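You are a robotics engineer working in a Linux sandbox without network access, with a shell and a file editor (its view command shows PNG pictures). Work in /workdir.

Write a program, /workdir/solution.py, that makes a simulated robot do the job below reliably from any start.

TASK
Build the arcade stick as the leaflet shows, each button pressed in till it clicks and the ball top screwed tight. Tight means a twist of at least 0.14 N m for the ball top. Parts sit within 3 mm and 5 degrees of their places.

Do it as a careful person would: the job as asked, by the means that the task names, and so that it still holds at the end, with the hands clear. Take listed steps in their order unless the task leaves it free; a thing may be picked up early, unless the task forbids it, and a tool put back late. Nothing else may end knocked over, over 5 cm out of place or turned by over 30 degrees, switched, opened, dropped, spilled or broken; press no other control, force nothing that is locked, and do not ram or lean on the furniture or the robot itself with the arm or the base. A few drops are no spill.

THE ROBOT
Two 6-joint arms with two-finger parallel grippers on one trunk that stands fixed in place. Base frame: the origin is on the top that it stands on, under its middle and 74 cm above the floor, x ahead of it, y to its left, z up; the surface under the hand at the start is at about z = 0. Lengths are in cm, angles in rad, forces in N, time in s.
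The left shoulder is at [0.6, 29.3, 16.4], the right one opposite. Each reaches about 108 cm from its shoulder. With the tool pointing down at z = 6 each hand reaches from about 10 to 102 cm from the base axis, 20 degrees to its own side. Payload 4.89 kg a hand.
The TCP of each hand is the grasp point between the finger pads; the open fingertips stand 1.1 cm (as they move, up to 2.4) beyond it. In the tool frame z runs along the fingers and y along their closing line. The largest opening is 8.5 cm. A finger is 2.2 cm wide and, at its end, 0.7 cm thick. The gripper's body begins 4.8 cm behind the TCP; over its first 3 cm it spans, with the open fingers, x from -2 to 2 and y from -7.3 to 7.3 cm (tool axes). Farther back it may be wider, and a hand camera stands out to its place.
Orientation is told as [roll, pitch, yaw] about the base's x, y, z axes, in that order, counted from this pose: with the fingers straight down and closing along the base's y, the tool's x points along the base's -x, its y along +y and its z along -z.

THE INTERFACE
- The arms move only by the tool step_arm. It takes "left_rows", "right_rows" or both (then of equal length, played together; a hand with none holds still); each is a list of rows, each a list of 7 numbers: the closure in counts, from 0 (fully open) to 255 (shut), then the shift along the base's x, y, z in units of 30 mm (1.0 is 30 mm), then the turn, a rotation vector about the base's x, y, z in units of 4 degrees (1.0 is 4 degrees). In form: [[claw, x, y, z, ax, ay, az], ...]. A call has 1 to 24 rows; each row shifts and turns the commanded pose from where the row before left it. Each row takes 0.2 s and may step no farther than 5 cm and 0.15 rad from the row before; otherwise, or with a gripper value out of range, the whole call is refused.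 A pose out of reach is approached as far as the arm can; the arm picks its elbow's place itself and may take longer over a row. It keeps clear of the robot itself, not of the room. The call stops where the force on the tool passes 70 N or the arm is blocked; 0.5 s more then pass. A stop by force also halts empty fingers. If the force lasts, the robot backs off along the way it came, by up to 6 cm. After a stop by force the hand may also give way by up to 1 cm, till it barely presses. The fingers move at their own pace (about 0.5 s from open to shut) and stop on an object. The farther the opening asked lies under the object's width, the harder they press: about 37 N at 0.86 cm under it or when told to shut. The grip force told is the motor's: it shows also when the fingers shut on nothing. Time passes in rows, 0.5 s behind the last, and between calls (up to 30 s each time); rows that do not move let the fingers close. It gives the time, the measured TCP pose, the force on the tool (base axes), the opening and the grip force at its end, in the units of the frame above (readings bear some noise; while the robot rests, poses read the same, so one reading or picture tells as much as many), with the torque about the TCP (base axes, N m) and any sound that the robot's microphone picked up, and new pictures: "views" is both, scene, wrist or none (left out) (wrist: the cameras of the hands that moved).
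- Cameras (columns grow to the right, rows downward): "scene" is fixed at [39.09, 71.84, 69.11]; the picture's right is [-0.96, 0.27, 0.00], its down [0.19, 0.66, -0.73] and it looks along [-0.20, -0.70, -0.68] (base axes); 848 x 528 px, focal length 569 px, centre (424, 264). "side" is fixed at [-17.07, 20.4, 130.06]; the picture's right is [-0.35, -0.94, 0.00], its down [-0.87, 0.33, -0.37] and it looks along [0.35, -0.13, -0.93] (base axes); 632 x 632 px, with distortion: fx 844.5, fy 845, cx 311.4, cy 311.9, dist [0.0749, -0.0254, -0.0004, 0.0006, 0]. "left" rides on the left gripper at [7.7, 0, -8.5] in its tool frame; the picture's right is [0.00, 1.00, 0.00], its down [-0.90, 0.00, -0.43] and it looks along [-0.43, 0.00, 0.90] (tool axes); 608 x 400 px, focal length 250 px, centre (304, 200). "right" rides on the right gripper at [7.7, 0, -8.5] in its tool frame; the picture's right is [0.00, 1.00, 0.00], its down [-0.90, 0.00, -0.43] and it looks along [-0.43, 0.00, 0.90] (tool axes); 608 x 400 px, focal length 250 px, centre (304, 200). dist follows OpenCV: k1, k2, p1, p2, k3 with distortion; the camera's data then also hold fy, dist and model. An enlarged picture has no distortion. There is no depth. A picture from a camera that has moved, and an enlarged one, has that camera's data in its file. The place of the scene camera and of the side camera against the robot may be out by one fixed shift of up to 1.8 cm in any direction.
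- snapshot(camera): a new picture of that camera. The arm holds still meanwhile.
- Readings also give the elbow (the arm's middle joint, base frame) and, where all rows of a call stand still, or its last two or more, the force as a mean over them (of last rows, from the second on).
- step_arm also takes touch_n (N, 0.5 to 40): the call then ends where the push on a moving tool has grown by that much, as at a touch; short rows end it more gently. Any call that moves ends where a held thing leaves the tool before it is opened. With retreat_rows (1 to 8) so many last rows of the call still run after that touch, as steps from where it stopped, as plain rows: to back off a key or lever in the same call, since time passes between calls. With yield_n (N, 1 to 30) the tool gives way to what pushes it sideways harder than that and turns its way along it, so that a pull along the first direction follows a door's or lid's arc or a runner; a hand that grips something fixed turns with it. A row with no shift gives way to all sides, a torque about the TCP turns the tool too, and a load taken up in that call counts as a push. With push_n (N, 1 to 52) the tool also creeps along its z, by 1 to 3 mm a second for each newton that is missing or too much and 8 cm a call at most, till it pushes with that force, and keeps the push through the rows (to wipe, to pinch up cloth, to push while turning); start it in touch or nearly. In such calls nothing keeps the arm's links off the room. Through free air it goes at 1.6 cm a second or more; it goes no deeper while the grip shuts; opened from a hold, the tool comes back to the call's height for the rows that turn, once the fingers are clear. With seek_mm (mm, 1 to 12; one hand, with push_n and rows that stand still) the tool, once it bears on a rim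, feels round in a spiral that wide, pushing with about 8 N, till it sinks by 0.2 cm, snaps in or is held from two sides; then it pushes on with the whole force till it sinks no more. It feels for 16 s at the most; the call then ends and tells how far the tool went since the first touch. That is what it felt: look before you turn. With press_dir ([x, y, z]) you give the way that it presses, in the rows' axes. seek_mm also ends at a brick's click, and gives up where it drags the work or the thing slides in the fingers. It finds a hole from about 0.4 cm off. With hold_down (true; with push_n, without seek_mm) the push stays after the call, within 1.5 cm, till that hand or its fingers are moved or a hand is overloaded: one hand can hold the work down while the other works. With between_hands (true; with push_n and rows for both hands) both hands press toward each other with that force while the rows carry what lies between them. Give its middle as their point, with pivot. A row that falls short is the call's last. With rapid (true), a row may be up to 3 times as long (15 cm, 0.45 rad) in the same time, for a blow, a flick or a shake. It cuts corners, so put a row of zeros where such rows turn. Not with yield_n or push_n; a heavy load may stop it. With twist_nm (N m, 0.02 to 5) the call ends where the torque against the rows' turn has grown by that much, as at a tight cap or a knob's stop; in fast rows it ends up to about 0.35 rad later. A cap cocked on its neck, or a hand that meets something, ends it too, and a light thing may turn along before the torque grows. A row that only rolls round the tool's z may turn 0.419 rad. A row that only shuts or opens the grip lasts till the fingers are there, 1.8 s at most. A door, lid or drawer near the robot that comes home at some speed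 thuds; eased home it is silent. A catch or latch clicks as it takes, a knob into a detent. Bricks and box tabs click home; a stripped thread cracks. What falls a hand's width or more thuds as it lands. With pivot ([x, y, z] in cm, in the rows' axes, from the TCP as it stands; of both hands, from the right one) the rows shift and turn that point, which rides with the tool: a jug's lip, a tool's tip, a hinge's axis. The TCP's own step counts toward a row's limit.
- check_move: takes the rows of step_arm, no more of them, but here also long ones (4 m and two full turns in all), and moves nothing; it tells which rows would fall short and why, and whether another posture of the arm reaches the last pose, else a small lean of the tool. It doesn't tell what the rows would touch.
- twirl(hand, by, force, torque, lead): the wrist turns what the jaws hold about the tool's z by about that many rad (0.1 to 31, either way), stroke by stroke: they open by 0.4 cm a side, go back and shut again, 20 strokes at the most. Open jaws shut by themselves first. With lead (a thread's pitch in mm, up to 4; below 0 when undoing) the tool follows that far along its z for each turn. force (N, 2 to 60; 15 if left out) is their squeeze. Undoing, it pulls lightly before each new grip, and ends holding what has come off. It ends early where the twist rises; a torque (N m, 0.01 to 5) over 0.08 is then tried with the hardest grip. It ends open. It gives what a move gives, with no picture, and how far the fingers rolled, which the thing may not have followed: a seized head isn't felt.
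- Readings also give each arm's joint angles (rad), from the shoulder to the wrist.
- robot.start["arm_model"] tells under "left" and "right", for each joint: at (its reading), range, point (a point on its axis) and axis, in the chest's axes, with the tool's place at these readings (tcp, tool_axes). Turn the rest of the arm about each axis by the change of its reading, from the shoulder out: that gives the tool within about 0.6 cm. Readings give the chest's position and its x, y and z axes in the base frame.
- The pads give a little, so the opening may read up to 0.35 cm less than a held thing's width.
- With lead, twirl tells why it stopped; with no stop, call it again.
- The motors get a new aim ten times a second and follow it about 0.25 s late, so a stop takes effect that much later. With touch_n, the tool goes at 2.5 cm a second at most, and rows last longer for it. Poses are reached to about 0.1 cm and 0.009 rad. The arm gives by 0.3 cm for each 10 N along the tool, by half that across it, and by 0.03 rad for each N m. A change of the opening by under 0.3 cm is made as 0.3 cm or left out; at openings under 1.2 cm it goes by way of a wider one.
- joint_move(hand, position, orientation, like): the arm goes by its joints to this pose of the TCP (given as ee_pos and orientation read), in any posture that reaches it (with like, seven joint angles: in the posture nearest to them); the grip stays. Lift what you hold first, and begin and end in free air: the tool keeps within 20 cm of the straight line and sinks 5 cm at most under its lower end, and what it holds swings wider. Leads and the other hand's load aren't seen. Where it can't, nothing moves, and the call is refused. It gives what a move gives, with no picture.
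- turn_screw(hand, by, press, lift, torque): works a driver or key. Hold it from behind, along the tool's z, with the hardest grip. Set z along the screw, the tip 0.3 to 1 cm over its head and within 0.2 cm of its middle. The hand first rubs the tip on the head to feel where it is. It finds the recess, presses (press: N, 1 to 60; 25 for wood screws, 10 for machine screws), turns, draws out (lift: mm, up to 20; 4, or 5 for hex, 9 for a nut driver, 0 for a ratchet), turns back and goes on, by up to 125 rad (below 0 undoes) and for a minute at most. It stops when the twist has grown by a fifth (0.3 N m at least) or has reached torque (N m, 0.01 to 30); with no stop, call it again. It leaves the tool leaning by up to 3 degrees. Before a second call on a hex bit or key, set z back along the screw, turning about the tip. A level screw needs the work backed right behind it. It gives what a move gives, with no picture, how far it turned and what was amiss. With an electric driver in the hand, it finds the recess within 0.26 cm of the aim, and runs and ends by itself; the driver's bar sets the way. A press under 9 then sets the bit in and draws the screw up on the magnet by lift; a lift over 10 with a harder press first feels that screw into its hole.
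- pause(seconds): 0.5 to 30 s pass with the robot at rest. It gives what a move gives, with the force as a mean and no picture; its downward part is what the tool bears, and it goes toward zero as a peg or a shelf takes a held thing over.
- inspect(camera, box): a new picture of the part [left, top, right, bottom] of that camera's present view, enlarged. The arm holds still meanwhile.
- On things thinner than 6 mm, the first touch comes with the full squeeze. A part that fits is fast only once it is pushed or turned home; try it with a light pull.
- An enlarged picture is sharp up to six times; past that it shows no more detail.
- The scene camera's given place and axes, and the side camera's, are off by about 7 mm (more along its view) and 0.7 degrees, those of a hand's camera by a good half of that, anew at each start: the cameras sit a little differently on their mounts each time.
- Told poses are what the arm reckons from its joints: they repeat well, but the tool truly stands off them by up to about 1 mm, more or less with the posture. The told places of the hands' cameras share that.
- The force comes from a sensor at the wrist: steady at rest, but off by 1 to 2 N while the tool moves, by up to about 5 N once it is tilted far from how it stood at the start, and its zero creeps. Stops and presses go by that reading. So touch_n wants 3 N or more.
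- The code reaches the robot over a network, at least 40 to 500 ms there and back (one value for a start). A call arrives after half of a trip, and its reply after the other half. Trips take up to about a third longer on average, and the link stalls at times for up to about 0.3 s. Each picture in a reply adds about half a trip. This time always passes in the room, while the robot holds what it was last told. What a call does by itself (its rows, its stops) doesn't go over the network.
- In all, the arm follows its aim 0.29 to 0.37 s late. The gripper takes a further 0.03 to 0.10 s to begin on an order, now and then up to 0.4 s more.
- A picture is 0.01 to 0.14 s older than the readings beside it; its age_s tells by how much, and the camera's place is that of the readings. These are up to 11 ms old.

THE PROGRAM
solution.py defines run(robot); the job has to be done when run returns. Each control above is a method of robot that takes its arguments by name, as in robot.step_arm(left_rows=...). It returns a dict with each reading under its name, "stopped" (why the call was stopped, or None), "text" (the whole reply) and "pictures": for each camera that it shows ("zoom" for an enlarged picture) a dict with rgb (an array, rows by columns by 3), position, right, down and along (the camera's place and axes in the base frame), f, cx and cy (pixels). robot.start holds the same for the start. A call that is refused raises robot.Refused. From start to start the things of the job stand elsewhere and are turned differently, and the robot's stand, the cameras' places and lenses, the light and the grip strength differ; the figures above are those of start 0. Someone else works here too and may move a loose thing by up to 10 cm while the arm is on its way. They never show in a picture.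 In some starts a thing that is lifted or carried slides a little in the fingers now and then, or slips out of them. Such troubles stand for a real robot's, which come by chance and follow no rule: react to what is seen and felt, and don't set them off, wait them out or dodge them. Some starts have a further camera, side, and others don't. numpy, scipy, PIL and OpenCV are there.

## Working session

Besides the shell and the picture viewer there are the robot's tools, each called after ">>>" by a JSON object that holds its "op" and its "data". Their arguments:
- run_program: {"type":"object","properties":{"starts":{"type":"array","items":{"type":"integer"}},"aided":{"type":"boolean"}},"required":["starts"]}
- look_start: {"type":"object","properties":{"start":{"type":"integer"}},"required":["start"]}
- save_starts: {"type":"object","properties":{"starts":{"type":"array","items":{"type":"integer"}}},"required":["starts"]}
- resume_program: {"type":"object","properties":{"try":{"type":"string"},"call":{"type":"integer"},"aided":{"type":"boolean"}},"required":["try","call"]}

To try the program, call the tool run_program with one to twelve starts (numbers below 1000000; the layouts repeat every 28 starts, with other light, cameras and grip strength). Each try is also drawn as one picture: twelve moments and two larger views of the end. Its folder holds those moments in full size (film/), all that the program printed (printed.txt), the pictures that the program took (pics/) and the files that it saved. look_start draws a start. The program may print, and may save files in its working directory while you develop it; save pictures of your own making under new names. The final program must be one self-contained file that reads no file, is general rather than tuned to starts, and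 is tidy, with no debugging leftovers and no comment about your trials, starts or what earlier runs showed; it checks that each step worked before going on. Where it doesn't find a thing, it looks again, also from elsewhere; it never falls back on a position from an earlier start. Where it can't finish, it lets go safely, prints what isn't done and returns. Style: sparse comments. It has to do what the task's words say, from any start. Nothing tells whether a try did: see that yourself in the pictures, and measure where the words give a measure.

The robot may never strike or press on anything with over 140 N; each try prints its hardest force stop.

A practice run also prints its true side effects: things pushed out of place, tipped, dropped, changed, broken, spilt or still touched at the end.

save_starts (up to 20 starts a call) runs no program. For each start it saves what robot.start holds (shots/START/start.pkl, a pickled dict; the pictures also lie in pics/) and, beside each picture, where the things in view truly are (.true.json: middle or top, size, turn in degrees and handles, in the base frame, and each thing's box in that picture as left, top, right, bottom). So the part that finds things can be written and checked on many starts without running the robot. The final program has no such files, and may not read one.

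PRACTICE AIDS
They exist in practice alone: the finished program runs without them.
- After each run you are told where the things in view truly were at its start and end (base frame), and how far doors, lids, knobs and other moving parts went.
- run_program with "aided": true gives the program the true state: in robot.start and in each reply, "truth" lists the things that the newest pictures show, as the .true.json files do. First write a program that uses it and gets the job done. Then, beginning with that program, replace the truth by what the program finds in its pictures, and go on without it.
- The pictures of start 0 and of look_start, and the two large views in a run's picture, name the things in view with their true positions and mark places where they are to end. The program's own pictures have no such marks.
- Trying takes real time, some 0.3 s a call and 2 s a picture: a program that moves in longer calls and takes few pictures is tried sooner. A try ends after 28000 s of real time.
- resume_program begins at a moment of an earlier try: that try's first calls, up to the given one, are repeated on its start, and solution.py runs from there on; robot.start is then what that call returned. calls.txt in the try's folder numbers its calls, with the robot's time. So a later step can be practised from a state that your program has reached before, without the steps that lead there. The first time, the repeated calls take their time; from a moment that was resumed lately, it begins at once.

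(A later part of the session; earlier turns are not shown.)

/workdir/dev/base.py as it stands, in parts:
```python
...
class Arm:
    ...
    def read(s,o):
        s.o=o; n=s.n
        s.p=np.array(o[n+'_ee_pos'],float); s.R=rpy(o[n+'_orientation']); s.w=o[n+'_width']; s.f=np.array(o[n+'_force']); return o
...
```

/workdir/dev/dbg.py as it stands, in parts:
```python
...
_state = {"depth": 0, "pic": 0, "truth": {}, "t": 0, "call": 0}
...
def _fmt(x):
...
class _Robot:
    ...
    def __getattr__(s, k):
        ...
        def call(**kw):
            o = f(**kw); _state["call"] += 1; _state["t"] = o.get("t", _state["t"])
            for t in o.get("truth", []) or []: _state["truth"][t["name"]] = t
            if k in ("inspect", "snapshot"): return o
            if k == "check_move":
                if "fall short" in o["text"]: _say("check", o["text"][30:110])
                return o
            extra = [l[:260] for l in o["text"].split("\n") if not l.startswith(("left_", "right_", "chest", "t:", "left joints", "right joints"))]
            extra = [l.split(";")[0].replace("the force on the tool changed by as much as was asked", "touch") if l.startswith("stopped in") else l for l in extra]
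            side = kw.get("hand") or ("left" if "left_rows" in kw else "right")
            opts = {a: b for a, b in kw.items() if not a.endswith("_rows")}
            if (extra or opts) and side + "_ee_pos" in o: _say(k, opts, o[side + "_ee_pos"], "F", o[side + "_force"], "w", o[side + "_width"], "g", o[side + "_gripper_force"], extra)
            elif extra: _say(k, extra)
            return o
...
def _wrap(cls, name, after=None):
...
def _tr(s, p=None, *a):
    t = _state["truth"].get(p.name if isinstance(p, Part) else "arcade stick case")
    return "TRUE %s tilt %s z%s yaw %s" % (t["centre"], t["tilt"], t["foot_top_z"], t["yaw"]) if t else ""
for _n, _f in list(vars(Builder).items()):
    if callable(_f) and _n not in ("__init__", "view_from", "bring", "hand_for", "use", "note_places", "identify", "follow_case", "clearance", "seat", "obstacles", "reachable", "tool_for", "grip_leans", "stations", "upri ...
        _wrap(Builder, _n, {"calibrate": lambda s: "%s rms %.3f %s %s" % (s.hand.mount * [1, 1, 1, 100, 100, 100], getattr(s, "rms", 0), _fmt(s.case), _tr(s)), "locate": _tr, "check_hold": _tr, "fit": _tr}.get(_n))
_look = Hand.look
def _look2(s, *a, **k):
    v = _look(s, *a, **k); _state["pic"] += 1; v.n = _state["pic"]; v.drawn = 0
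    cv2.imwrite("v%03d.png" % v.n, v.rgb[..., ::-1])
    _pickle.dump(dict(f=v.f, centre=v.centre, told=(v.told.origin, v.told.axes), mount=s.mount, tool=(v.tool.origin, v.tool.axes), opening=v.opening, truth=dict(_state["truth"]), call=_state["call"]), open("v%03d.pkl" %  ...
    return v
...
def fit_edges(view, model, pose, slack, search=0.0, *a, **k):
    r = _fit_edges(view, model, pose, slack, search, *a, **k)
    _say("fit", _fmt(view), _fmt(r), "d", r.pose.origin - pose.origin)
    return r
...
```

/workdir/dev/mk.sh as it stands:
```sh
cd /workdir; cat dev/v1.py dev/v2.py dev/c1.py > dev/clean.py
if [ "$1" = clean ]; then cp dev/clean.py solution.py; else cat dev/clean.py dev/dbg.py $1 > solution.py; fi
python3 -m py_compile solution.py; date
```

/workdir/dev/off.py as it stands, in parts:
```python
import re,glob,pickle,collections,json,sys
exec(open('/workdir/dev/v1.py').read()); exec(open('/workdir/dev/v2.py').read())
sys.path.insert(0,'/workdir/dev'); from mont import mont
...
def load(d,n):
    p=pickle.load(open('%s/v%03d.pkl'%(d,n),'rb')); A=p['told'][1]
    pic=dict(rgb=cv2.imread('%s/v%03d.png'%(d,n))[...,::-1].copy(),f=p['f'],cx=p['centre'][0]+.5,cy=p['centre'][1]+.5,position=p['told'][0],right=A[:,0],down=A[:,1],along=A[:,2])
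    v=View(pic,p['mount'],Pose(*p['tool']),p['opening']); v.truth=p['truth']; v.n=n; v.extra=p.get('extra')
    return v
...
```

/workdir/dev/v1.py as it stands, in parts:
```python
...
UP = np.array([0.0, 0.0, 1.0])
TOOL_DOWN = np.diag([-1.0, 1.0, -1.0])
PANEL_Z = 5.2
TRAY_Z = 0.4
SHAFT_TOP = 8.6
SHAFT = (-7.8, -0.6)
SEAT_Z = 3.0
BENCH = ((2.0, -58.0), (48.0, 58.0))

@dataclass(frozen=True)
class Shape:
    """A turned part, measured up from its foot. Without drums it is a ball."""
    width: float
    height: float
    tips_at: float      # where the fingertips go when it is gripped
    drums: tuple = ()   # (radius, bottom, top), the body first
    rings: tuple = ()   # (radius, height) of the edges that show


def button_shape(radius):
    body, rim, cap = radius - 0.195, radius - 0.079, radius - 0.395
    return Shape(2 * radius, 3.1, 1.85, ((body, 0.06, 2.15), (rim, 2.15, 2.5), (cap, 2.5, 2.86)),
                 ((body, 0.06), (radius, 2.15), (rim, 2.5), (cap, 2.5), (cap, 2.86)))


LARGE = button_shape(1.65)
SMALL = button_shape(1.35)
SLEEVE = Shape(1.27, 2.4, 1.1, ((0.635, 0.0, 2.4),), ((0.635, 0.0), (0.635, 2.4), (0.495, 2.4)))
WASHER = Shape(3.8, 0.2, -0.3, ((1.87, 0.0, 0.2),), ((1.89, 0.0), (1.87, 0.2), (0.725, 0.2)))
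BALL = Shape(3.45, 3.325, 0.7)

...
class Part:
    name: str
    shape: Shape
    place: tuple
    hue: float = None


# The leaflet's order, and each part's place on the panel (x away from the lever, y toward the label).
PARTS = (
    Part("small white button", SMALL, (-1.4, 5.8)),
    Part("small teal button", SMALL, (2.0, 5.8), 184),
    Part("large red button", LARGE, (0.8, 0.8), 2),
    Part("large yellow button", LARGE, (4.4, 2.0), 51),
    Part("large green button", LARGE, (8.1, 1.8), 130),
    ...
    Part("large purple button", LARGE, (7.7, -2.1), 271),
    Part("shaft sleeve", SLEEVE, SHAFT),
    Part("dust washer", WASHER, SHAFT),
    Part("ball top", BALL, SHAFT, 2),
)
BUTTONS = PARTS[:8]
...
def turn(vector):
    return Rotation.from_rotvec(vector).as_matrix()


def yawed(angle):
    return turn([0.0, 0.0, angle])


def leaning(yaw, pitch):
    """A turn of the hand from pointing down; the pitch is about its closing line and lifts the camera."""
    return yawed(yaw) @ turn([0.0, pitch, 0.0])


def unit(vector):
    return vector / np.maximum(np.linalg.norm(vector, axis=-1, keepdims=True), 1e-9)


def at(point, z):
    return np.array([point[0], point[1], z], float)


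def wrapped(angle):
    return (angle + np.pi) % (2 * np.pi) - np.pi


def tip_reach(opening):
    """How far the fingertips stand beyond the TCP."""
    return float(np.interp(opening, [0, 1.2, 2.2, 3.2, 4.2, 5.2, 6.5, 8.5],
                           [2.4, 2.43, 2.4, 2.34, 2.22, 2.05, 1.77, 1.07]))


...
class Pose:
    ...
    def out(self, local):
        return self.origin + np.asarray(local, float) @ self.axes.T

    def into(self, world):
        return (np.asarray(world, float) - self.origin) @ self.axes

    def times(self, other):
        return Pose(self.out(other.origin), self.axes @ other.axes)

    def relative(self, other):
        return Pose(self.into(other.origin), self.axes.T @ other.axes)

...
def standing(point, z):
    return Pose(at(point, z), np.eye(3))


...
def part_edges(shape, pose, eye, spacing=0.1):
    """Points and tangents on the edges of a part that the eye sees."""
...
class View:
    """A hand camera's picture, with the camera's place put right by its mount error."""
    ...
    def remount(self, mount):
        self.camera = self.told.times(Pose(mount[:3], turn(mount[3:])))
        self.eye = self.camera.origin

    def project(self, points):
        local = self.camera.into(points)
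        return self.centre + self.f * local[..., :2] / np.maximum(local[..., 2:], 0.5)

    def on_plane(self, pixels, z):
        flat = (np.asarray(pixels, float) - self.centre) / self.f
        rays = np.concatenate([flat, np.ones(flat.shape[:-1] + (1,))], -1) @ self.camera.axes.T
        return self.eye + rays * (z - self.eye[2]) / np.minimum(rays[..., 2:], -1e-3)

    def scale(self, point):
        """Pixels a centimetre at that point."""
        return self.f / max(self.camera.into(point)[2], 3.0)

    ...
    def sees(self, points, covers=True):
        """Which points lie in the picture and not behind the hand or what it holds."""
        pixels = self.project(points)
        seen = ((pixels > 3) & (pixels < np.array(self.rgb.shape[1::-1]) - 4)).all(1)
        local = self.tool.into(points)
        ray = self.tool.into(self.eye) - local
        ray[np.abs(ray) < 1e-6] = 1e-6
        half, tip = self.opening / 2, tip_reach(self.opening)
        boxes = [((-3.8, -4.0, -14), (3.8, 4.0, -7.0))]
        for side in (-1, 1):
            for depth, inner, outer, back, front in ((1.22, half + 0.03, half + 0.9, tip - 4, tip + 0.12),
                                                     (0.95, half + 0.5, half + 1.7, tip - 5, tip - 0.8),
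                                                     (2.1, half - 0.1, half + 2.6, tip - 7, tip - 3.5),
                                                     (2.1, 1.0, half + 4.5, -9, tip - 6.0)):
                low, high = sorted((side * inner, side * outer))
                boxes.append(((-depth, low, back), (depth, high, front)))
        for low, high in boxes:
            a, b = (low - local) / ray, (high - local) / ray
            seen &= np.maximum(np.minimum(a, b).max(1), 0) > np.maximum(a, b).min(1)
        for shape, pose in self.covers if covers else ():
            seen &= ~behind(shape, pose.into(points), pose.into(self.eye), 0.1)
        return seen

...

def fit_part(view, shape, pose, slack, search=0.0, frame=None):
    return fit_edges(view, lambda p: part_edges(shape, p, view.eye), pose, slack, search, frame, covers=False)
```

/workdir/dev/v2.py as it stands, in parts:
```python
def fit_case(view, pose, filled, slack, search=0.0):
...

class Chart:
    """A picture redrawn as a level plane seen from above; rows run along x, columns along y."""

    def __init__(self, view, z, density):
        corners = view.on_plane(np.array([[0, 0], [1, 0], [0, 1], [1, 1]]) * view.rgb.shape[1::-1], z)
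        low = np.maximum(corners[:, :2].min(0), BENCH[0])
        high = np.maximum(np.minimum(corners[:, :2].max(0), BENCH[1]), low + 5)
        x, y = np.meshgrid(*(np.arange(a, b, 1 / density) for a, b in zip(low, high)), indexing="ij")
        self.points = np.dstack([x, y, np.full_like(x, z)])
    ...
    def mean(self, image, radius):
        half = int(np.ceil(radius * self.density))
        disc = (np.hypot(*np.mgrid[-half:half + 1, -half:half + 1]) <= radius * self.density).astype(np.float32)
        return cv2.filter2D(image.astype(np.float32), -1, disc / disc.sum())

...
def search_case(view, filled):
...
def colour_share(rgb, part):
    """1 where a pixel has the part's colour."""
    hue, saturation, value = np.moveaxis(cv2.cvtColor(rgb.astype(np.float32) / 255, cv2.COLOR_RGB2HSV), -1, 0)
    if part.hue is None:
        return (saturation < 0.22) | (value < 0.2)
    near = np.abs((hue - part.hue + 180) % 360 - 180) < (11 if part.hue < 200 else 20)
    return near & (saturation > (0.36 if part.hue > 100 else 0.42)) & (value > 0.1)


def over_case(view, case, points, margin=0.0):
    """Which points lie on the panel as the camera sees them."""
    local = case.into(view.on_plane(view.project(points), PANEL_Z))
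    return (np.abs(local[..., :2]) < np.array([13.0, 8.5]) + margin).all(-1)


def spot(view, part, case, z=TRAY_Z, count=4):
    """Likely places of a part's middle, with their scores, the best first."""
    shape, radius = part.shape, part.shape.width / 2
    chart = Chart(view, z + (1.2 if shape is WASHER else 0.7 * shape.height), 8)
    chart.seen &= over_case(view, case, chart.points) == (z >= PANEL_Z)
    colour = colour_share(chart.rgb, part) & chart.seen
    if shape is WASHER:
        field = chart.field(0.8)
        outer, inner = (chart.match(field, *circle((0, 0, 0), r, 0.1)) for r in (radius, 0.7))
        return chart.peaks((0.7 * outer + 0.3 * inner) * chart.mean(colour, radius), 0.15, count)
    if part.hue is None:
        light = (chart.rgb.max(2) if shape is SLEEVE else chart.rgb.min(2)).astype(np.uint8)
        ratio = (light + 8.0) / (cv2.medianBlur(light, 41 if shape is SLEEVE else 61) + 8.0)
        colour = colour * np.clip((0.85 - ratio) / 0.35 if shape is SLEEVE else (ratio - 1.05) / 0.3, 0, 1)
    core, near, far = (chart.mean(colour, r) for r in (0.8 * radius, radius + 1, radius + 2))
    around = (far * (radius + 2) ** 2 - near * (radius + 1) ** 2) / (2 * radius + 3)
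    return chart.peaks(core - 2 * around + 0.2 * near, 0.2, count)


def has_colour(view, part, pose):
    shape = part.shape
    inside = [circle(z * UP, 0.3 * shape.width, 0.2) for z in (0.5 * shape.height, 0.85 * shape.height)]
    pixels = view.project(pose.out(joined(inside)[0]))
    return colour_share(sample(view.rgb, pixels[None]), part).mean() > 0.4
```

```bash
cd /workdir && python3 - <<'E'
s=open('dev/v1.py').read()
def rep(a,b):
    global s
    assert a in s, a
    s=s.replace(a,b)
rep('''    tips_at: float      # where the fingertips go when it is gripped
''','''    pinch: float        # the height at which it is taken
    bite: float         # how far the fingertips go past that
''')
rep("Shape(2 * radius, 3.1, 1.85, ","Shape(2 * radius, 3.1, 2.35, 0.5, ")
rep("Shape(1.27, 2.4, 1.1, ","Shape(1.27, 2.4, 1.8, 0.6, ")
rep("Shape(3.8, 0.2, -0.3, ","Shape(3.8, 0.2, 0.1, 0.4, ")
rep("Shape(3.45, 3.325, 0.7)","Shape(3.48, 3.34, 1.6, 0.9)")
rep('''SHAFT_TOP = 8.6
''','''SHAFT_TOP = 8.6
CARRY_Z = 9.8
''')
rep('''    place: tuple
    hue: float = None
''','''    place: tuple
    hue: float = None
    seat: float = SEAT_Z
''')
rep('''SLEEVE, SHAFT),''','''SLEEVE, SHAFT, None, PANEL_Z),''')
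rep('''WASHER, SHAFT),''','''WASHER, SHAFT, None, PANEL_Z),''')
rep('''BALL, SHAFT, 2),''','''BALL, SHAFT, 2, 7.65),''')
rep('''@dataclass
class Pose:''','''def hand_boxes(opening):
    """Boxes around the palm and the fingers, in the tool's frame."""
    half, tip = opening / 2, tip_reach(opening)
    boxes = [((-3.8, -4.0, -14), (3.8, 4.0, -7.0))]
    for side in (-1, 1):
        for depth, inner, outer, back, front in ((1.22, half + 0.03, half + 0.9, tip - 4, tip + 0.1),
                                                 (0.95, half + 0.5, half + 1.7, tip - 5, tip - 0.8),
                                                 (2.1, half - 0.1, half + 2.6, tip - 7, tip - 3.5),
                                                 (2.1, 1.0, half + 4.5, -9, tip - 6.0)):
            low, high = sorted((side * inner, side * outer))
            boxes.append(((-depth, low, back), (depth, high, front)))
    return boxes


def hand_points(opening):
    """Points all over the hand, its camera and the wrist."""
    boxes = hand_boxes(opening) + [((5.5, -2.2, -11), (10, 2.2, -6.5)), ((-5.5, -5.5, -30), (5.5, 5.5, -17))]
    return np.concatenate([np.stack(np.meshgrid(*np.linspace(low, high, 5).T), -1).reshape(-1, 3)
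                           for low, high in boxes])


@dataclass
class Pose:''')
a=s.index("        half, tip = self.opening / 2"); b=s.index("            a, b = (low - local)")
s=s[:a]+"        for low, high in hand_boxes(self.opening):\n"+s[b:]
rep('''def fit_part(view, shape, pose, slack, search=0.0, frame=None):
    return fit_edges(view, lambda p: part_edges(shape, p, view.eye), pose, slack, search, frame, covers=False)''','''def fit_part(view, shape, pose, slack, search=0.0, frame=None, floor=-1.0):
    """Fits a part's pose; what lies under the floor is taken to be hidden."""
    def model(guess):
        points, tangents = part_edges(shape, guess, view.eye)
        return points[points[:, 2] > floor], tangents[points[:, 2] > floor]

    return fit_edges(view, model, pose, slack, search, frame, covers=False)''')
open('dev/v1.py','w').write(s)

s=open('dev/v2.py').read()
rep('''    """1 where a pixel has the part's colour."""''','''    """How clearly each pixel has the part's colour, from 0 to 1."""''')
rep('''        return (saturation < 0.22) | (value < 0.2)''','''        return 1.0 * ((saturation < 0.24) | (value < 0.2))''')
rep('''    return near & (saturation > (0.36 if part.hue > 100 else 0.42)) & (value > 0.1)''','''    return near * (value > 0.08) * np.clip((saturation - (0.2 if part.hue > 100 else 0.3)) / 0.2, 0, 1)''')
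rep("colour_share(chart.rgb, part) & chart.seen","colour_share(chart.rgb, part) * chart.seen")
rep(".mean() > 0.4",".mean() > 0.35")
open('dev/v2.py','w').write(s)
E
cat > dev/c1.py <<'E'


# ---------------------------------------------------------------- the hands

class Setback(Exception):
    """A step did not work out."""


class Hand:
    def __init__(self, robot, side):
        self.robot, self.side = robot, side
        self.sign = 1 if side == "left" else -1
        self.base = np.array(robot.start["arm_model"][side]["point"][0][:2], float)
        self.mount, self.calibrated = np.zeros(6), False
        self.claw, self.heard = 0, ""
        self.load = None    # the part between the fingers
        self.held = None    # its pose in the tool's frame
        self.note(robot.start)
        self.resync()
        first = View(robot.start["pictures"][side], self.mount, None, self.opening)
        self.lens, self.f, self.size = self.tool.relative(first.told), first.f, np.array(first.rgb.shape[1::-1])

    def note(self, reply):
        self.position = np.array(reply[self.side + "_ee_pos"], float)
        self.measured_lean = Rotation.from_euler("xyz", reply[self.side + "_orientation"]).as_matrix()
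        self.opening = float(reply[self.side + "_width"])
        self.twist = float(reply[self.side + "_torque"][2])
        self.heard += " ".join(text for text in reply["text"].splitlines() if text.startswith("heard"))
        return reply["stopped"]

    def resync(self):
        self.aim, self.lean = self.position, self.measured_lean

    @property
    def tool(self):
        return Pose(self.position, self.measured_lean @ TOOL_DOWN)

    @property
    def carried(self):
        return self.tool.times(self.held)

    def angles(self, pose):
        """Roll, pitch and yaw, the yaw counted so that the wrist stays within its range."""
        roll, pitch, yaw = Rotation.from_matrix(pose.axes).as_euler("xyz")
        x, y = pose.origin[:2] - self.base
        middle = np.arctan2(y, x) + self.sign * np.arcsin(min(1.0, 13.4 / np.hypot(x, y)))
        return np.array([roll, pitch, middle + wrapped(yaw - middle)])

    def rows(self, start, end, stride, swing=0.14):
        first, last, shift = self.angles(start), self.angles(end), end.origin - start.origin
        count = int(max(np.linalg.norm(shift) / stride, np.abs(last - first).sum() / swing)) + 1
        leans = Rotation.from_euler("xyz", np.linspace(first, last, count + 1))
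        spins = (leans[1:] * leans[:-1].inv()).as_rotvec() / np.radians(4)
        return [[self.claw] + (shift / count / 3).tolist() + spin.tolist() for spin in spins]

    def reaches(self, targets, lean):
        """Whether the arm can go to these points in turn."""
        poses = [Pose(self.aim, self.lean)] + [Pose(target, lean) for target in targets]
        rows = [row for leg in zip(poses, poses[1:]) for row in self.rows(*leg, 100, 1.5)]
        return "fall short" not in self.robot.check_move(**{self.side + "_rows": rows})["text"]

    def play(self, rows, **options):
        """Plays rows; tells why they stopped, or None."""
        for first in range(0, len(rows), 24):
            stopped = self.note(self.robot.step_arm(**{self.side + "_rows": rows[first:first + 24]}, **options))
            if self.load and self.opening < self.load.shape.width - 0.7:
                part, self.load = self.load, None
                self.resync()
                raise Setback("the %s slipped out of the fingers" % part.name)
            if stopped:
                return stopped
        return None

    def stay(self, count=1, **options):
        return self.play([[self.claw, 0, 0, 0, 0, 0, 0]] * count, **options)

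    def move(self, target, lean=None, stride=4.0, **options):
        """Goes straight to a pose; tells whether it got there."""
        target, lean = np.asarray(target, float), self.lean if lean is None else lean
        stopped = self.play(self.rows(Pose(self.aim, self.lean), Pose(target, lean), stride), **options)
        miss = self.position - target
        askew = Rotation.from_matrix(self.measured_lean @ lean.T).magnitude()
        self.aim = self.position if stopped or np.linalg.norm(miss) > 0.25 else target + 0.6 * miss
        self.lean = self.measured_lean if askew > 0.015 else lean
        return not stopped and np.linalg.norm(miss) < 0.6 and askew < 0.05

    def go(self, target, lean=None):
        if not (self.move(target, lean) or self.move(target, lean, 2.0)):
            raise Setback("the %s arm was held up on its way" % self.side)

    def lower(self, target, force=5.0, stride=0.5):
        """Goes slowly, up to a touch; tells whether it got there."""
        return self.move(target, stride=stride, touch_n=force)

    def rise(self, z):
        if self.aim[2] < z - 0.1:
            self.move(at(self.aim, z), stride=2.0)

    def set_opening(self, opening):
        self.claw = int(round(np.clip((8.5 - opening) * 30.2, 0, 255)))

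    def grip(self, opening):
        self.set_opening(opening)
        self.stay()

    def release(self):
        self.load = None
        self.grip(self.opening + 0.8)

    def bring(self, foot, lean=None):
        """Where the TCP goes to bring the foot of the held part to a point."""
        return foot - (self.tool.axes if lean is None else lean @ TOOL_DOWN) @ self.held.origin

    def look(self, points=None, margin=1.0):
        """A new picture: all of the view, or enlarged to show the points with a margin around them."""
        if points is None:
            picture = self.robot.snapshot(camera=self.side)["pictures"][self.side]
        else:
            camera = self.tool.times(self.lens).times(Pose(self.mount[:3], turn(self.mount[3:])))
            local = camera.into(np.reshape(points, (-1, 3)))
            depth = np.maximum(local[:, 2:], 3.0)
            low, high = (self.size / 2 + self.f * (local[:, :2] + m) / depth for m in (-margin, margin))
            low, high = low.min(0), high.max(0)
            span = self.size * np.clip(((high - low) / self.size).max(), 1 / 6, 0.95)
            corner = np.clip((low + high - span) / 2, 0, self.size - span)
            box = np.round([*corner, *(corner + span)]).astype(int).tolist()
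            picture = self.robot.inspect(camera=self.side, box=box)["pictures"]["zoom"]
        view = View(picture, self.mount, self.tool, self.opening)
        view.covers = [(self.load.shape, self.carried)] if self.load else []
        return view

    def look_at(self, shape, pose, margin):
        return self.look(pose.out([0 * UP, shape.height * UP]), shape.width / 2 + margin)

    def view_from(self, point, z, yaw=0.0):
        """Brings the camera over a point as far as the arm can, with the hand at that height."""
        lean = yawed(yaw)
        target = at(point, z) + lean @ [7.7 - 0.2 * (z + 8.5 - point[2]), 0, 0]
        target[0] = np.clip(target[0], 17.0, 37.0)
        away = target[:2] - self.base
        target[:2] = self.base + unit(away) * np.clip(np.linalg.norm(away), 25, 82)
        self.rise(min(z, 15))
        self.move(target, lean)

    def park(self):
        self.rise(20)
        self.go([30, np.clip(self.aim[1], -20, 20), max(self.aim[2], 32)], np.eye(3))
        self.go([24, 25 * self.sign, 55])
        self.go([11, 25 * self.sign, 62])

    def unpark(self):
        if self.aim[2] > 45:
            self.go([24, 22 * self.sign, 55])
            self.go([30, 15 * self.sign, 36])


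# ---------------------------------------------------------------- the job

class Builder:
    def __init__(self, robot):
        self.robot = robot
        self.hands = [Hand(robot, "right"), Hand(robot, "left")]
        self.hand = None
        self.case = None
        self.done = []
        self.places = {}    # where the loose parts were last seen
        self.homes = {}     # where they were first seen

    def other(self, hand):
        return self.hands[hand is self.hands[0]]

    def use(self, hand):
        if hand is not self.hand:
            self.other(hand).park()
            self.hand = hand
            hand.unpark()
        if not hand.calibrated:
            self.calibrate()

    def seat(self, part, z=None):
        return standing(self.case.out(at(part.place, 0)), part.seat if z is None else z)

    # ---- the case

    def find_case(self):
        hand = self.hand
        first = self.case.origin if self.case else np.array([25.0, 0.0, PANEL_Z])
        for shift, yaw in ((0, 0.0), (-14, 0.5), (14, -0.5), (0, 1.2), (0, -1.2)):
            hand.view_from(first + [0, shift, 0], 26, yaw)
            view = hand.look()
            fit = search_case(view, self.done)
            if fit.quality > 0.42 and fit.count > 150:
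                self.case = Pose(view.on_plane(view.project(fit.pose.origin), PANEL_Z), yawed(fit.pose.yaw))
                return view, fit
        raise Setback("the case was not found")

    def calibrate(self):
        """Works out how the camera really sits on the hand, from the panel seen from several sides."""
        hand = self.hand
        hand.set_opening(8.5)
        for _ in range(3):
            hand.mount = np.zeros(6)
            shots = [self.find_case()]
            for shift, z, yaw in ((5, 19, 0.0), (0, 14, -1.4), (-4, 13, 0.0), (0, 14, 1.4)):
                hand.mount, self.case, error = adjust_mount(shots, hand.mount, self.case)
                hand.view_from(self.case.out([1.0, 0.5, 0]) + [0, shift, 0], z, yaw)
                view = hand.look(self.case.out([[9, 3, 0], [9, -3, 0], [0, 6.5, 0], [0, -4, 0], [-8, 0, 0]]))
                fit = fit_case(view, self.case, self.done, [1, 1, 1, 0.02, 0.02, 0.03], 1.3)
                if fit.quality < 0.45:
                    break
                shots.append((view, fit))
            else:
                hand.mount, self.case, error = adjust_mount(shots[1:], hand.mount, self.case)
                if error < 0.04:
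                    hand.calibrated = True
                    return
        raise Setback("the %s camera could not be calibrated" % hand.side)

    def follow_case(self, view):
        """Updates the case's pose from a close picture; tells whether it was found near its last place."""
        for search in (0.0, 1.0):
            fit = fit_case(view, self.case, self.done, [0.5, 0.5, 0.02, 0, 0, 0.01 + 0.04 * search], search)
            if fit.quality > 0.55 and fit.count > 60:
                self.case = Pose(at(fit.pose.origin, PANEL_Z), fit.pose.axes)
                return True
        return False

    def floor(self, point):
        return PANEL_Z if (np.abs(self.case.into(point)[:2]) < CASE_HALF).all() else TRAY_Z

    def room(self, points, part):
        """How far the points keep from the case, the other parts and the leaflet."""
        gaps = [np.maximum((np.abs(self.case.into(points)[:, :2]) - CASE_HALF).max(1), points[:, 2] - PANEL_Z),
                LEAFLET_X + 0.7 * points[:, 2] - points[:, 0]]
        posts = [(self.case.out(at(SHAFT, 0)), 0.65, SHAFT_TOP)]
        for other, pose in [*self.places.items(), *((done, self.seat(done)) for done in self.done)]:
            if other is not part:
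                middle, shape = pose.out(other.shape.height / 2 * UP), other.shape
                posts.append((middle, shape.width / 2 + np.sin(pose.tilt), middle[2] + shape.height / 2))
        for middle, radius, top in posts:
            gaps.append(np.maximum(np.linalg.norm(points[:, :2] - middle[:2], axis=1) - radius, points[:, 2] - top))
        return float(np.min(gaps))

    def choose(self, part, options, opening, wanted):
        """Of the options (cost, TCP, lean), a cheap one with the wanted room that the arm reaches."""
        points = hand_points(opening)
        rated = [(cost - min(wanted, self.room(Pose(tcp, lean @ TOOL_DOWN).out(points), part)), tcp, lean)
                 for cost, tcp, lean in options]
        for cost, tcp, lean in sorted(rated, key=lambda option: option[0])[:40]:
            if cost < 2.5 and self.hand.reaches([at(tcp, 15), tcp], lean):
                return tcp, lean
        return None

    # ---- finding and taking a part

    def identify(self, view, part, middle, floor, fallen):
        """The pose of the part, if that is what the picture shows there."""
        shape = part.shape
        fits = []
        for pose in resting_poses(shape, floor, fallen):
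            centre = pose.out(0.6 * shape.height * UP)
            pose = Pose(pose.origin + view.on_plane(view.project(middle), centre[2]) - centre, pose.axes)
            tip = 0.15 * (pose.tilt > 0)
            fits.append(fit_part(view, shape, pose, [1, 1, 0.3, tip, tip, tip], 1.2))
        fit = max(fits, key=lambda f: f.quality)
        if fit.quality < least_quality(part) or not has_colour(view, part, fit.pose):
            return None
        if part.hue == 2:
            rival = BALL if shape is LARGE else LARGE
            guess = standing(fit.pose.out(0.5 * shape.height * UP), floor)
            if fit_part(view, rival, guess, [1, 1, 0.3, 0, 0, 0], 1.2).quality > fit.quality - 0.1 * (shape is BALL):
                return None
        return fit.pose

    def scan(self, parts, floors=(TRAY_Z,), fallen=False):
        """Looks for the parts from where the hand is, and notes those that a closer picture bears out."""
        view, zooms, found = self.hand.look(), [], []
        spread = 4.0 * (len(parts) > 1)
        for part in parts:
            spots = [(score, middle, floor) for floor in floors for score, middle in spot(view, part, self.case, floor)]
            for _, middle, floor in sorted(spots, key=lambda entry: -entry[0])[:2 if spread else 5]:
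                if not any(np.linalg.norm(middle - centre) <= spread for centre, _ in zooms):
                    zooms.append((middle, self.hand.look(middle, 3.0 + spread)))
                zoom = min(zooms, key=lambda entry: np.linalg.norm(middle - entry[0]))[1]
                pose = self.identify(zoom, part, middle, floor, fallen)
                if pose:
                    self.places[part] = pose
                    self.homes.setdefault(part, pose)
                    found.append(part)
                    break
        return found

    def survey(self):
        for shift in (-22, 24):
            self.hand.view_from(np.array([26.0, self.case.origin[1] + shift, 2.0]), 22)
            self.scan([part for part in PARTS if part not in self.places])

    def locate(self, part):
        hand = self.hand
        last = self.places.pop(part, None)
        if last:
            hand.view_from(last.origin, 16)
            if self.scan([part]):
                if np.linalg.norm(self.places[part].origin - last.origin) > 1:
                    self.scan([other for other in PARTS if other not in self.done])
                return self.places[part]
        hand.set_opening(8.5)
        self.find_case()
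        middle = self.case.origin[1]
        points = [np.array([x, middle + y, 2.0]) for x, y in ((26, 0), (26, 22), (26, -22), (14, 12), (14, -12))]
        points.sort(key=lambda point: np.linalg.norm(point - last.origin) if last else 0)
        for point, z, yaw in [(p, 20, 0.0) for p in points] + [(p, 24, 1.2 * hand.sign) for p in points[:3]]:
            hand.view_from(point, z, yaw)
            if self.scan([part], (TRAY_Z, PANEL_Z), fallen=True):
                return self.places[part]
        raise Setback("the %s was not found" % part.name)

    def grips(self, part, pose):
        """Ways to take the part, as (cost, TCP, lean)."""
        shape, tilt = part.shape, pose.tilt
        if tilt < 0.15:
            ways = [(0.15 * abs(yaw) + 2 * pitch, yaw, pitch)
                    for yaw in np.arange(-1.6, 2.7, 0.2) * -self.hand.sign for pitch in (0.0, 0.2, 0.35)]
        else:
            heading = np.arctan2(pose.axes[1, 2], pose.axes[0, 2])
            pitches = (0.0, -0.15) if shape is SLEEVE else (0.0, -0.15, -0.3, -0.45)
            ways = [(0.3 * abs(tilt + pitch), heading + np.pi, pitch) for pitch in pitches]
            ways += [(0.5 * pitch, heading, pitch) for pitch in (0.0, 0.3, 0.6, 0.9, 1.15) if tilt - pitch < 0.47]
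        pinch = pose.out((shape.pinch + 0.4 * np.sin(tilt) * (tilt < 1.9) - 0.8 * (tilt >= 1.9)) * UP)
        floor = min(self.floor(pinch), pose.origin[2]) if self.floor(pinch) < PANEL_Z else PANEL_Z
        options = []
        for cost, yaw, pitch in ways:
            lean = leaning(yaw, pitch)
            tips = pinch - shape.bite * lean[:, 2]
            tips[2] = max(tips[2], floor + 0.06 + 1.1 * abs(np.sin(pitch)))
            options.append((cost, tips + tip_reach(shape.width) * lean[:, 2], lean))
        return options

    def take(self, part):
        shape = part.shape
        opening = shape.width + 0.9
        pose = self.locate(part)
        for hand in (self.hand, self.other(self.hand)):
            if 20 < np.linalg.norm(pose.origin[:2] - hand.base) < 92:
                self.use(hand)
                choice = self.choose(part, self.grips(part, pose), opening, 0.6)
                if choice:
                    break
        else:
            raise Setback("the %s is out of reach" % part.name)
        tcp, lean = choice
        hand.set_opening(opening)
        hand.rise(15)
        hand.go(at(tcp, 15), lean)
        hand.go(at(tcp, max(tcp[2] + 3.5, 8.8)))
        tip = 0.1 * (pose.tilt > 0)
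        fit = fit_part(hand.look_at(shape, pose, 0.9), shape, pose, [0.5, 0.5, 0.3, tip, tip, tip], 0.8)
        if fit.quality < least_quality(part):
            raise Setback("the %s is not where it was" % part.name)
        pose = self.places[part] = fit.pose
        tcp = min(self.grips(part, pose), key=lambda option: np.abs(option[2] - lean).sum())[1]
        hand.go(at(tcp, hand.aim[2] - 0.6))
        if not hand.lower(tcp) and hand.position[2] > tcp[2] + 0.2:
            raise Setback("the fingers met something beside the %s" % part.name)
        hand.grip(shape.width - 1.1)
        if abs(hand.opening - shape.width) > 0.5:
            hand.grip(opening)
            raise Setback("the grip missed the %s" % part.name)
        hand.load, hand.held = part, hand.tool.relative(pose)
        hand.held.origin[1] = 0.0
        hand.rise(hand.aim[2] + CARRY_Z - pose.origin[2])

    # ---- fitting a part

    def check_hold(self):
        """Measures how the part sits between the fingers."""
        hand, part = self.hand, self.hand.load
        view = hand.look_at(part.shape, hand.carried, 0.7)
        slack = [0.4, 0.1, 0.4, 0.02, 0.1, 0.0]
        fits = [fit_part(view, part.shape, hand.carried, slack, search, hand.tool.axes) for search in (0.0, 0.9)]
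        fit = max(fits, key=lambda f: f.quality)
        if fit.quality > least_quality(part):
            hand.held = hand.tool.relative(fit.pose)

    def placings(self, part):
        """Ways to hold the part upright in or on its place, as (cost, TCP, lean)."""
        hand, axis = self.hand, self.hand.held.axes[:, 2]
        pitch = np.arctan2(axis[0], -axis[2])
        pitch *= abs(pitch) > 0.045
        if part in BUTTONS:
            depths = {4.4: 0.0, 4.6: 0.3, 4.8: 0.6}
        else:
            depths = {5.6: 0.0, 6.4: 0.3, 7.2: 0.6, 7.9: 0.9} if part.shape is not BALL else {7.6: 0.0}
        options = []
        for yaw in np.arange(-2.1, 4.1, 0.35) * -hand.sign:
            lean = leaning(yaw, pitch)
            options += [(cost + 0.1 * abs(yaw), hand.bring(self.seat(part, z).origin, lean), lean)
                        for z, cost in depths.items()]
        return options

    def line_up(self, part):
        """Brings the held part just over its place; gives the height that its foot is to go down to."""
        hand = self.hand
        mouth = PANEL_Z if part in BUTTONS else SHAFT_TOP
        for _ in range(4):
            choice = self.choose(part, self.placings(part), part.shape.width + 0.8, 0.05)
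            if choice is None:
                raise Setback("the place of the %s is out of reach" % part.name)
            tcp, lean = choice
            depth = Pose(tcp, lean @ TOOL_DOWN).out(hand.held.origin)[2]
            aside = self.seat(part, CARRY_Z).origin + at(1.5 * unit(lean[:2, 0]), 0)
            hand.rise(max(hand.bring(aside)[2], hand.bring(aside, lean)[2]))
            hand.go(hand.bring(aside, lean), lean)
            if part in BUTTONS and not hand.lower(hand.bring(at(aside, 7.7))):
                hand.rise(hand.aim[2] + 2)
            self.check_hold()
            if not self.follow_case(hand.look(self.seat(part, PANEL_Z).origin, 4.2)):
                self.find_case()
            elif hand.carried.tilt < 0.06:
                hand.go(hand.bring(self.seat(part, max(mouth + 0.6, 6.6)).origin))
                hand.go(hand.bring(self.seat(part, mouth + 0.35).origin))
                return depth
        raise Setback("the %s could not be lined up" % part.name)

    def slide_on(self, part):
        """Lowers the held part into or onto its place."""
        hand = self.hand
        for attempt in range(5):
            depth = self.line_up(part)
            enough = 8.5 if part.shape is BALL else max(depth + 0.15, 4.7 if part in BUTTONS else 7.0)
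            hand.lower(hand.bring(self.seat(part, depth).origin), 5.0 if part.shape is BALL else 8.0, 0.15)
            if hand.carried.origin[2] > enough and attempt > 0:
                hand.stay(2, push_n=8, seek_mm=3, press_dir=[0, 0, -1])
                hand.resync()
            if hand.carried.origin[2] <= enough:
                return
        raise Setback("the %s would not go into place" % part.name)

    def press(self, part):
        hand = self.hand
        home = self.seat(part).out((part.shape.height + tip_reach(0)) * UP)
        if Pose(hand.aim, hand.lean).tilt > 0.05:
            hand.rise(15)
            choice = self.choose(part, [(abs(yaw), home, yawed(yaw)) for yaw in np.arange(-2, 2.1, 0.5)], 0, 0)
            hand.go(at(home, 15), choice[1] if choice else np.eye(3))
        hand.rise(home[2] + 2.2)
        hand.grip(0)
        hand.go(home + 2.0 * UP)
        for force in (20, 30, 40):
            hand.lower(home - 1.5 * UP, force, 0.2)
            if "snap" in hand.heard:
                return
        raise Setback("the %s did not click" % part.name)

    def screw(self, part):
        hand = self.hand
        hand.load = None
        for _ in range(5):
            stopped = hand.note(self.robot.twirl(hand=hand.side, by=31, force=15, torque=0.3, lead=1.0))
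            hand.resync()
            hand.set_opening(hand.opening)
            if stopped:
                return
        raise Setback("the %s did not come tight" % part.name)

    def confirm(self, part):
        """Checks in a picture that the part sits in its place."""
        hand, seat = self.hand, self.seat(part)
        hand.rise(15)
        view = hand.look_at(part.shape, seat, 1.2)
        fit = fit_part(view, part.shape, seat, [0.3, 0.3, 0.1, 0, 0, 0], 0.4, floor=PANEL_Z)
        return fit

    def fit(self, part):
        self.take(part)
        hand = self.hand
        hand.heard = ""
        self.slide_on(part)
        if part.shape is BALL:
            self.screw(part)
        else:
            hand.release()
        if part in BUTTONS:
            self.press(part)
        self.confirm(part)
        self.done.append(part)
        del self.places[part]

    def build(self):
        self.use(self.hands[0])
        self.survey()
        for part in PARTS:
            for attempt in range(4):
                try:
                    self.fit(part)
                    break
                except Setback as setback:
                    print(setback)
                    if self.hand.load:
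                        return
            else:
                return


def run(robot):
    Builder(robot).build()
E
python3 - <<'E'
s=open('/workdir/dev/v2.py').read()
def rep(a,b):
    global s
    assert a in s, a
    s=s.replace(a,b)
rep('''class Chart:''','''def adjust_mount(shots, mount, case):
    """The camera's mount error and the case's pose that agree best with all shots, and the error left."""
    def misfit(values):
        guess = Pose(at(values[6:8], PANEL_Z), yawed(values[8]))
        errors = [values[:3] * 0.05, values[3:6] * 5]
        for view, fit in shots:
            local, pixels, normals, weight = fit.matches
            view.remount(values[:6])
            offsets = ((view.project(guess.out(local)) - pixels) * normals).sum(1)
            errors.append(offsets * weight / view.scale(guess.origin))
        return np.concatenate(errors)

    best = least_squares(misfit, np.r_[mount, case.origin[:2], case.yaw], loss="soft_l1", f_scale=0.03, x_scale="jac")
    return best.x[:6], Pose(at(best.x[6:8], PANEL_Z), yawed(best.x[8])), np.sqrt(np.mean(best.fun ** 2))


class Chart:''')
rep("np.array([13.0, 8.5]) + margin","CASE_HALF")
rep("def over_case(view, case, points, margin=0.0):","def over_case(view, case, points):")
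s+='''

def least_quality(part):
    """The share of a part's edges that must show; those of a white one wash out in bright light."""
    return 0.35 if part.shape is SMALL and part.hue is None else 0.48


def resting_poses(shape, floor, fallen):
    """Poses in which a part may stand, or also lie, on a floor."""
    poses = [standing((0, 0), floor + lift) for lift in ((0.0, 1.2) if shape is WASHER else (0.0,))]
    if fallen and shape.drums and shape is not WASHER:
        for heading in np.arange(0, np.pi if shape is SLEEVE else 2 * np.pi, np.pi / 8):
            axes = leaning(heading, np.pi / 2 - 0.09 * (shape is not SLEEVE))
            poses.append(Pose((floor + shape.drums[0][0]) * UP, axes))
    return poses
'''
open('/workdir/dev/v2.py','w').write(s)
s=open('/workdir/dev/v1.py').read()
rep("BENCH = ","CASE_HALF = np.array([13.0, 8.5])\nLEAFLET_X = 39.0\nBENCH = ")
open('/workdir/dev/v1.py','w').write(s)
s=open('/workdir/dev/dbg.py').read()
a=s.index("for _n, _f in list(vars(Builder)"); b=s.index("_look = Hand.look")
s=s[:a]+'''for _n, _f in list(vars(Builder).items()):
    if callable(_f) and _n not in ("__init__", "other", "use", "identify", "follow_case", "seat", "floor", "room", "grips", "placings", "choose", "scan"):
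        _wrap(Builder, _n, {"calibrate": lambda s: "%s %s %s" % (s.hand.mount * [1, 1, 1, 100, 100, 100], _fmt(s.case), _tr(s)), "locate": _tr, "take": lambda s, p: _fmt(s.hand.held), "check_hold": lambda s: _fmt(s.hand.held) + _tr(s, s.hand.load), "fit": _tr}.get(_n))
'''+s[b:]
rep('''"left joints", "right joints"))]''','''"left joints", "right joints", "head pan"))]''')
rep('''call=_state["call"])''','''call=_state["call"], extra=_state.get("extra"))''')
open('/workdir/dev/dbg.py','w').write(s)
E
cd /workdir; sh dev/mk.sh
```

```text
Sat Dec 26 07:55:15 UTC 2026
```

>>> {"op": "run_program", "data": {"starts": [2,9], "aided": true}}

```text
start 2: the program ran to its end; ended at 561 s after 331 calls; force stops 0; side effects: none; picture: runs/016_start2/film.png
truly, at the start (base frame, cm): arcade stick case middle [33.3, 5.5, 4.3], turned 90.0 degrees; shaft sleeve middle [28.7, 41.1, 1.6], turned 170.0 degrees; dust washer middle [25.1, 33.0, 1.7], turned -91.0 degrees; large red button middle [30.6, -19.0, 1.9], turned -90.0 degrees; large yellow button middle [30.6, -24.6, 1.9], turned -90.0 degrees; large green button middle [24.8, -13.4, 1.9], turned -90.0 degrees; large blue button middle [24.8, -24.6, 1.9], turned -90.0 degrees; large orange button middle [24.8, -19.0, 1.9], turned -90.0 degrees; large purple button middle [30.6, -13.4, 1.9], turned -90.0 degrees; small white button middle [31.0, 30.0, 1.9], turned -91.0 degrees; small teal button middle [31.2, 36.0, 1.9], turned -91.0 degrees; ball top middle [25.0, 27.8, 2.3], turned -91.0 degrees; arcade stick leaflet middle [54.1, 7.7, 13.3], turned -89.0 degrees; button tray middle [28.0, -19.0, 1.5], turned -90.0 degrees; lever tray middle [28.1, 33.1, 1.5], turned -91.0 degrees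; orange t-shirt middle [29.8, -43.0, 3.0], its own corners (two of the hem, then the upper outer ends) [[22.1, -41.0, 0.2], [28.8, -45.9, 0.5], [28.6, -51.6, 0.1], [24.3, -34.1, 0.1]], the middle of its top edge [39.6, -45.5, 0.9], 18% lying open
truly, at the end (base frame, cm): arcade stick case middle [33.1, 5.4, 4.3], turned 89.0 degrees; shaft sleeve middle [33.5, -2.4, 6.4], turned 166.0 degrees; dust washer middle [33.5, -2.4, 5.3], turned -138.0 degrees; large red button middle [32.3, 6.2, 4.6], turned -125.0 degrees; large yellow button middle [31.1, 9.8, 4.6], turned -125.0 degrees; large green button middle [31.4, 13.5, 4.6], turned -125.0 degrees; large blue button middle [36.2, 5.7, 4.6], turned -125.0 degrees; large orange button middle [35.0, 9.3, 4.6], turned -90.0 degrees; large purple button middle [35.3, 13.0, 4.6], turned -90.0 degrees; small white button middle [27.2, 4.1, 4.6], turned -91.0 degrees; small teal button middle [27.3, 7.5, 4.6], turned -89.0 degrees; ball top middle [33.5, -2.4, 9.3], turned -37.0 degrees; button tray middle [28.0, -19.0, 1.5], turned -90.0 degrees; arcade stick leaflet middle [54.1, 7.7, 13.3], turned -89.0 degrees; lever tray middle [28.1, 33.1, 1.5], turned -91.0 degrees; orange t-shirt middle [29.8, -43.0, 3.0], its own corners (two of the hem, then the upper outer ends) [[22.1, -41.0, 0.2], [28.8, -45.9, 0.5], [28.6, -51.6, 0.1], [24.3, -34.1, 0.1]], the middle of its top edge [39.6, -45.5, 0.9], 18% lying open
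the grip missed the large yellow button

start 9: the program ran to its end; ended at 613 s after 338 calls; force stops 0; side effects: none; picture: runs/016_start9/film.png
truly, at the start (base frame, cm): arcade stick case middle [23.0, 1.5, 4.3], turned 147.0 degrees; shaft sleeve middle [25.0, 35.9, 1.6], turned -15.0 degrees; dust washer middle [25.0, 27.8, 1.7], turned -90.0 degrees; large red button middle [30.6, -24.0, 1.9], turned -90.0 degrees; large yellow button middle [30.6, -29.6, 1.9], turned -90.0 degrees; large green button middle [24.8, -18.4, 1.9], turned -90.0 degrees; large blue button middle [24.8, -29.6, 1.9], turned -90.0 degrees; large orange button middle [24.8, -24.0, 1.9], turned -90.0 degrees; large purple button middle [30.6, -18.4, 1.9], turned -90.0 degrees; small white button middle [31.0, 25.0, 1.9], turned -90.0 degrees; small teal button middle [29.9, 32.1, 1.9], turned -95.0 degrees; ball top middle [25.0, 22.6, 2.3], turned -90.0 degrees; arcade stick leaflet middle [52.3, -4.9, 13.3], turned -98.0 degrees; button tray middle [28.0, -24.0, 1.5], turned -90.0 degrees; lever tray middle [28.0, 28.0, 1.5], turned -90.0 degrees; orange t-shirt middle [29.8, -48.0, 3.0], its own corners (two of the hem, then the upper outer ends) [[22.1, -46.0, 0.2], [28.8, -50.9, 0.5], [28.6, -56.6, 0.1], [24.3, -39.1, 0.1]], the middle of its top edge [39.6, -50.5, 0.9], 18% lying open
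truly, at the end (base frame, cm): arcade stick case middle [22.9, 1.4, 4.3], turned 146.0 degrees; shaft sleeve middle [29.7, -2.5, 6.4], turned -20.0 degrees; dust washer middle [29.6, -2.6, 5.3], turned -136.0 degrees; large red button middle [21.8, 1.2, 4.6], turned -123.0 degrees; large yellow button middle [18.2, 2.2, 4.6], turned -92.0 degrees; large green button middle [15.2, 4.4, 4.6], turned -125.0 degrees; large blue button middle [24.3, 4.2, 4.6], turned -57.0 degrees; large orange button middle [20.7, 5.2, 4.6], turned -91.0 degrees; large purple button middle [17.7, 7.4, 4.6], turned -91.0 degrees; small white button middle [20.8, -4.2, 4.6], turned -90.0 degrees; small teal button middle [18.0, -2.3, 4.6], turned -96.0 degrees; ball top middle [29.7, -2.5, 9.3], turned -29.0 degrees; arcade stick leaflet middle [52.3, -4.9, 13.3], turned -98.0 degrees; button tray middle [28.0, -24.0, 1.5], turned -90.0 degrees; lever tray middle [28.0, 28.0, 1.5], turned -90.0 degrees
```

```bash
cd /workdir && grep -B6 -A6 -m1 "SETBACK" runs/016_start2/log.txt | cut -c1-200; grep -h -E "< confirm|< calib" runs/016_start[29]/log.txt | sed -E 's/ax\[[^]]*\]//; s/  */ /g' | cut -c1-110
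```

```text
116  127   > take large yellow button
116  127    > locate large yellow button
119  129     fit v45 P([ 30.54 -24.58   0.35] ax[0.0, -0.0, 1.0] yaw0.0) q0.95 n326 d [ 0.2   0.17 -0.05]
119  129    < locate P([ 30.54 -24.58   0.35] ax[0.0, -0.0, 1.0] yaw0.0) TRUE [30.6, -24.6, 1.9] tilt 0 z[0.4, 3.5] yaw -90.0
123  132    fit v46 P([ 30.51 -24.55   0.38] ax[-0.0, -0.0, 1.0] yaw-0.0) q0.81 n336 d [-0.03  0.03  0.03]
125  135    step_arm {'touch_n': 5.0} [30.55, -24.51, 4.59] F [0.5, -0.2, 1.8] w 4.19 g 0.0 []
127  138    SETBACK the grip missed the large yellow button
127  138   SETBACK the grip missed the large yellow button
127  138  > fit large yellow button
127  138   > take large yellow button
127  138    > locate large yellow button
131  141     fit v48 P([ 28.92 -17.72   0.37] ax[-0.0, -0.0, 1.0] yaw-0.0) q0.87 n328 d [ 0.02  0.19 -0.03]
133  141     fit v50 P([ 28.89 -17.77   0.62] ax[-0.0, -0.0, 1.0] yaw-0.0) q0.72 n328 d [-0.03  0.27  0.22]
 14 19 < calibrate None [ 0.22 0.13 -1.03 0.01 -0.16 -0.07] P([33.16 5.55 5.2 ] yaw89.8) TRUE [33.3, 5.5, 4.3]
 62 63 < confirm P([27.42 4.15 2.99] yaw0.0) q0.93 n169 
 88 94 < confirm P([27.43 7.56 2.99] yaw0.0) q0.95 n169 
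116 127 < confirm P([32.41 6.33 3. ] yaw0.0) q0.93 n214 
162 172 < confirm P([31.22 9.94 3.04] yaw0.0) q0.91 n214 
188 203 < confirm P([31.44 13.62 2.98] yaw-0.0) q0.91 n214 
214 235 < confirm P([36.3 5.95 3.1 ] yaw-0.0) q0.82 n279 
240 266 < confirm P([35.11 9.51 3.06] yaw-0.0) q0.84 n280 
266 296 < confirm P([35.31 13.22 3.11] yaw-0.0) q0.84 n280 
287 321 < confirm P([33.65 -2.24 5.37] yaw0.0) q0.90 n273 
308 348 < confirm P([33.75 -2.26 5.29] yaw0.0) q0.90 n229 
331 561 < confirm P([33.44 -2.44 7.69] yaw-0.0) q0.95 n108 
 14 22 < calibrate None [ 0.14 -0.26 -0.09 0.59 0.87 -0.45] P([22.89 1.55 5.2 ] yaw146.8) TRUE [23.0, 1.5, 4.3
 61 77 < confirm P([20.95 -4.05 2.97] yaw-0.0) q0.85 n169 
 96 124 < confirm P([18.11 -2.19 2.97] yaw0.0) q0.89 n169 
122 160 < confirm P([21.85 1.35 2.97] yaw0.0) q0.90 n214 
148 196 < confirm P([18.17 2.32 2.97] yaw0.0) q0.89 n214 
174 231 < confirm P([15.19 4.51 2.97] yaw-0.0) q0.90 n213 
221 276 < confirm P([24.32 4.37 2.95] yaw-0.0) q0.90 n213 
247 311 < confirm P([20.65 5.36 3. ] yaw-0.0) q0.92 n213 
273 346 < confirm P([17.68 7.55 2.95] yaw0.0) q0.87 n213 
294 376 < confirm P([29.68 -2.23 5.37] yaw0.0) q0.90 n274 
315 407 < confirm P([29.64 -2.31 5.27] yaw0.0) q0.86 n228 
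338 612 < confirm P([29.67 -2.51 7.65] yaw-0.0) q0.95 n108 
```

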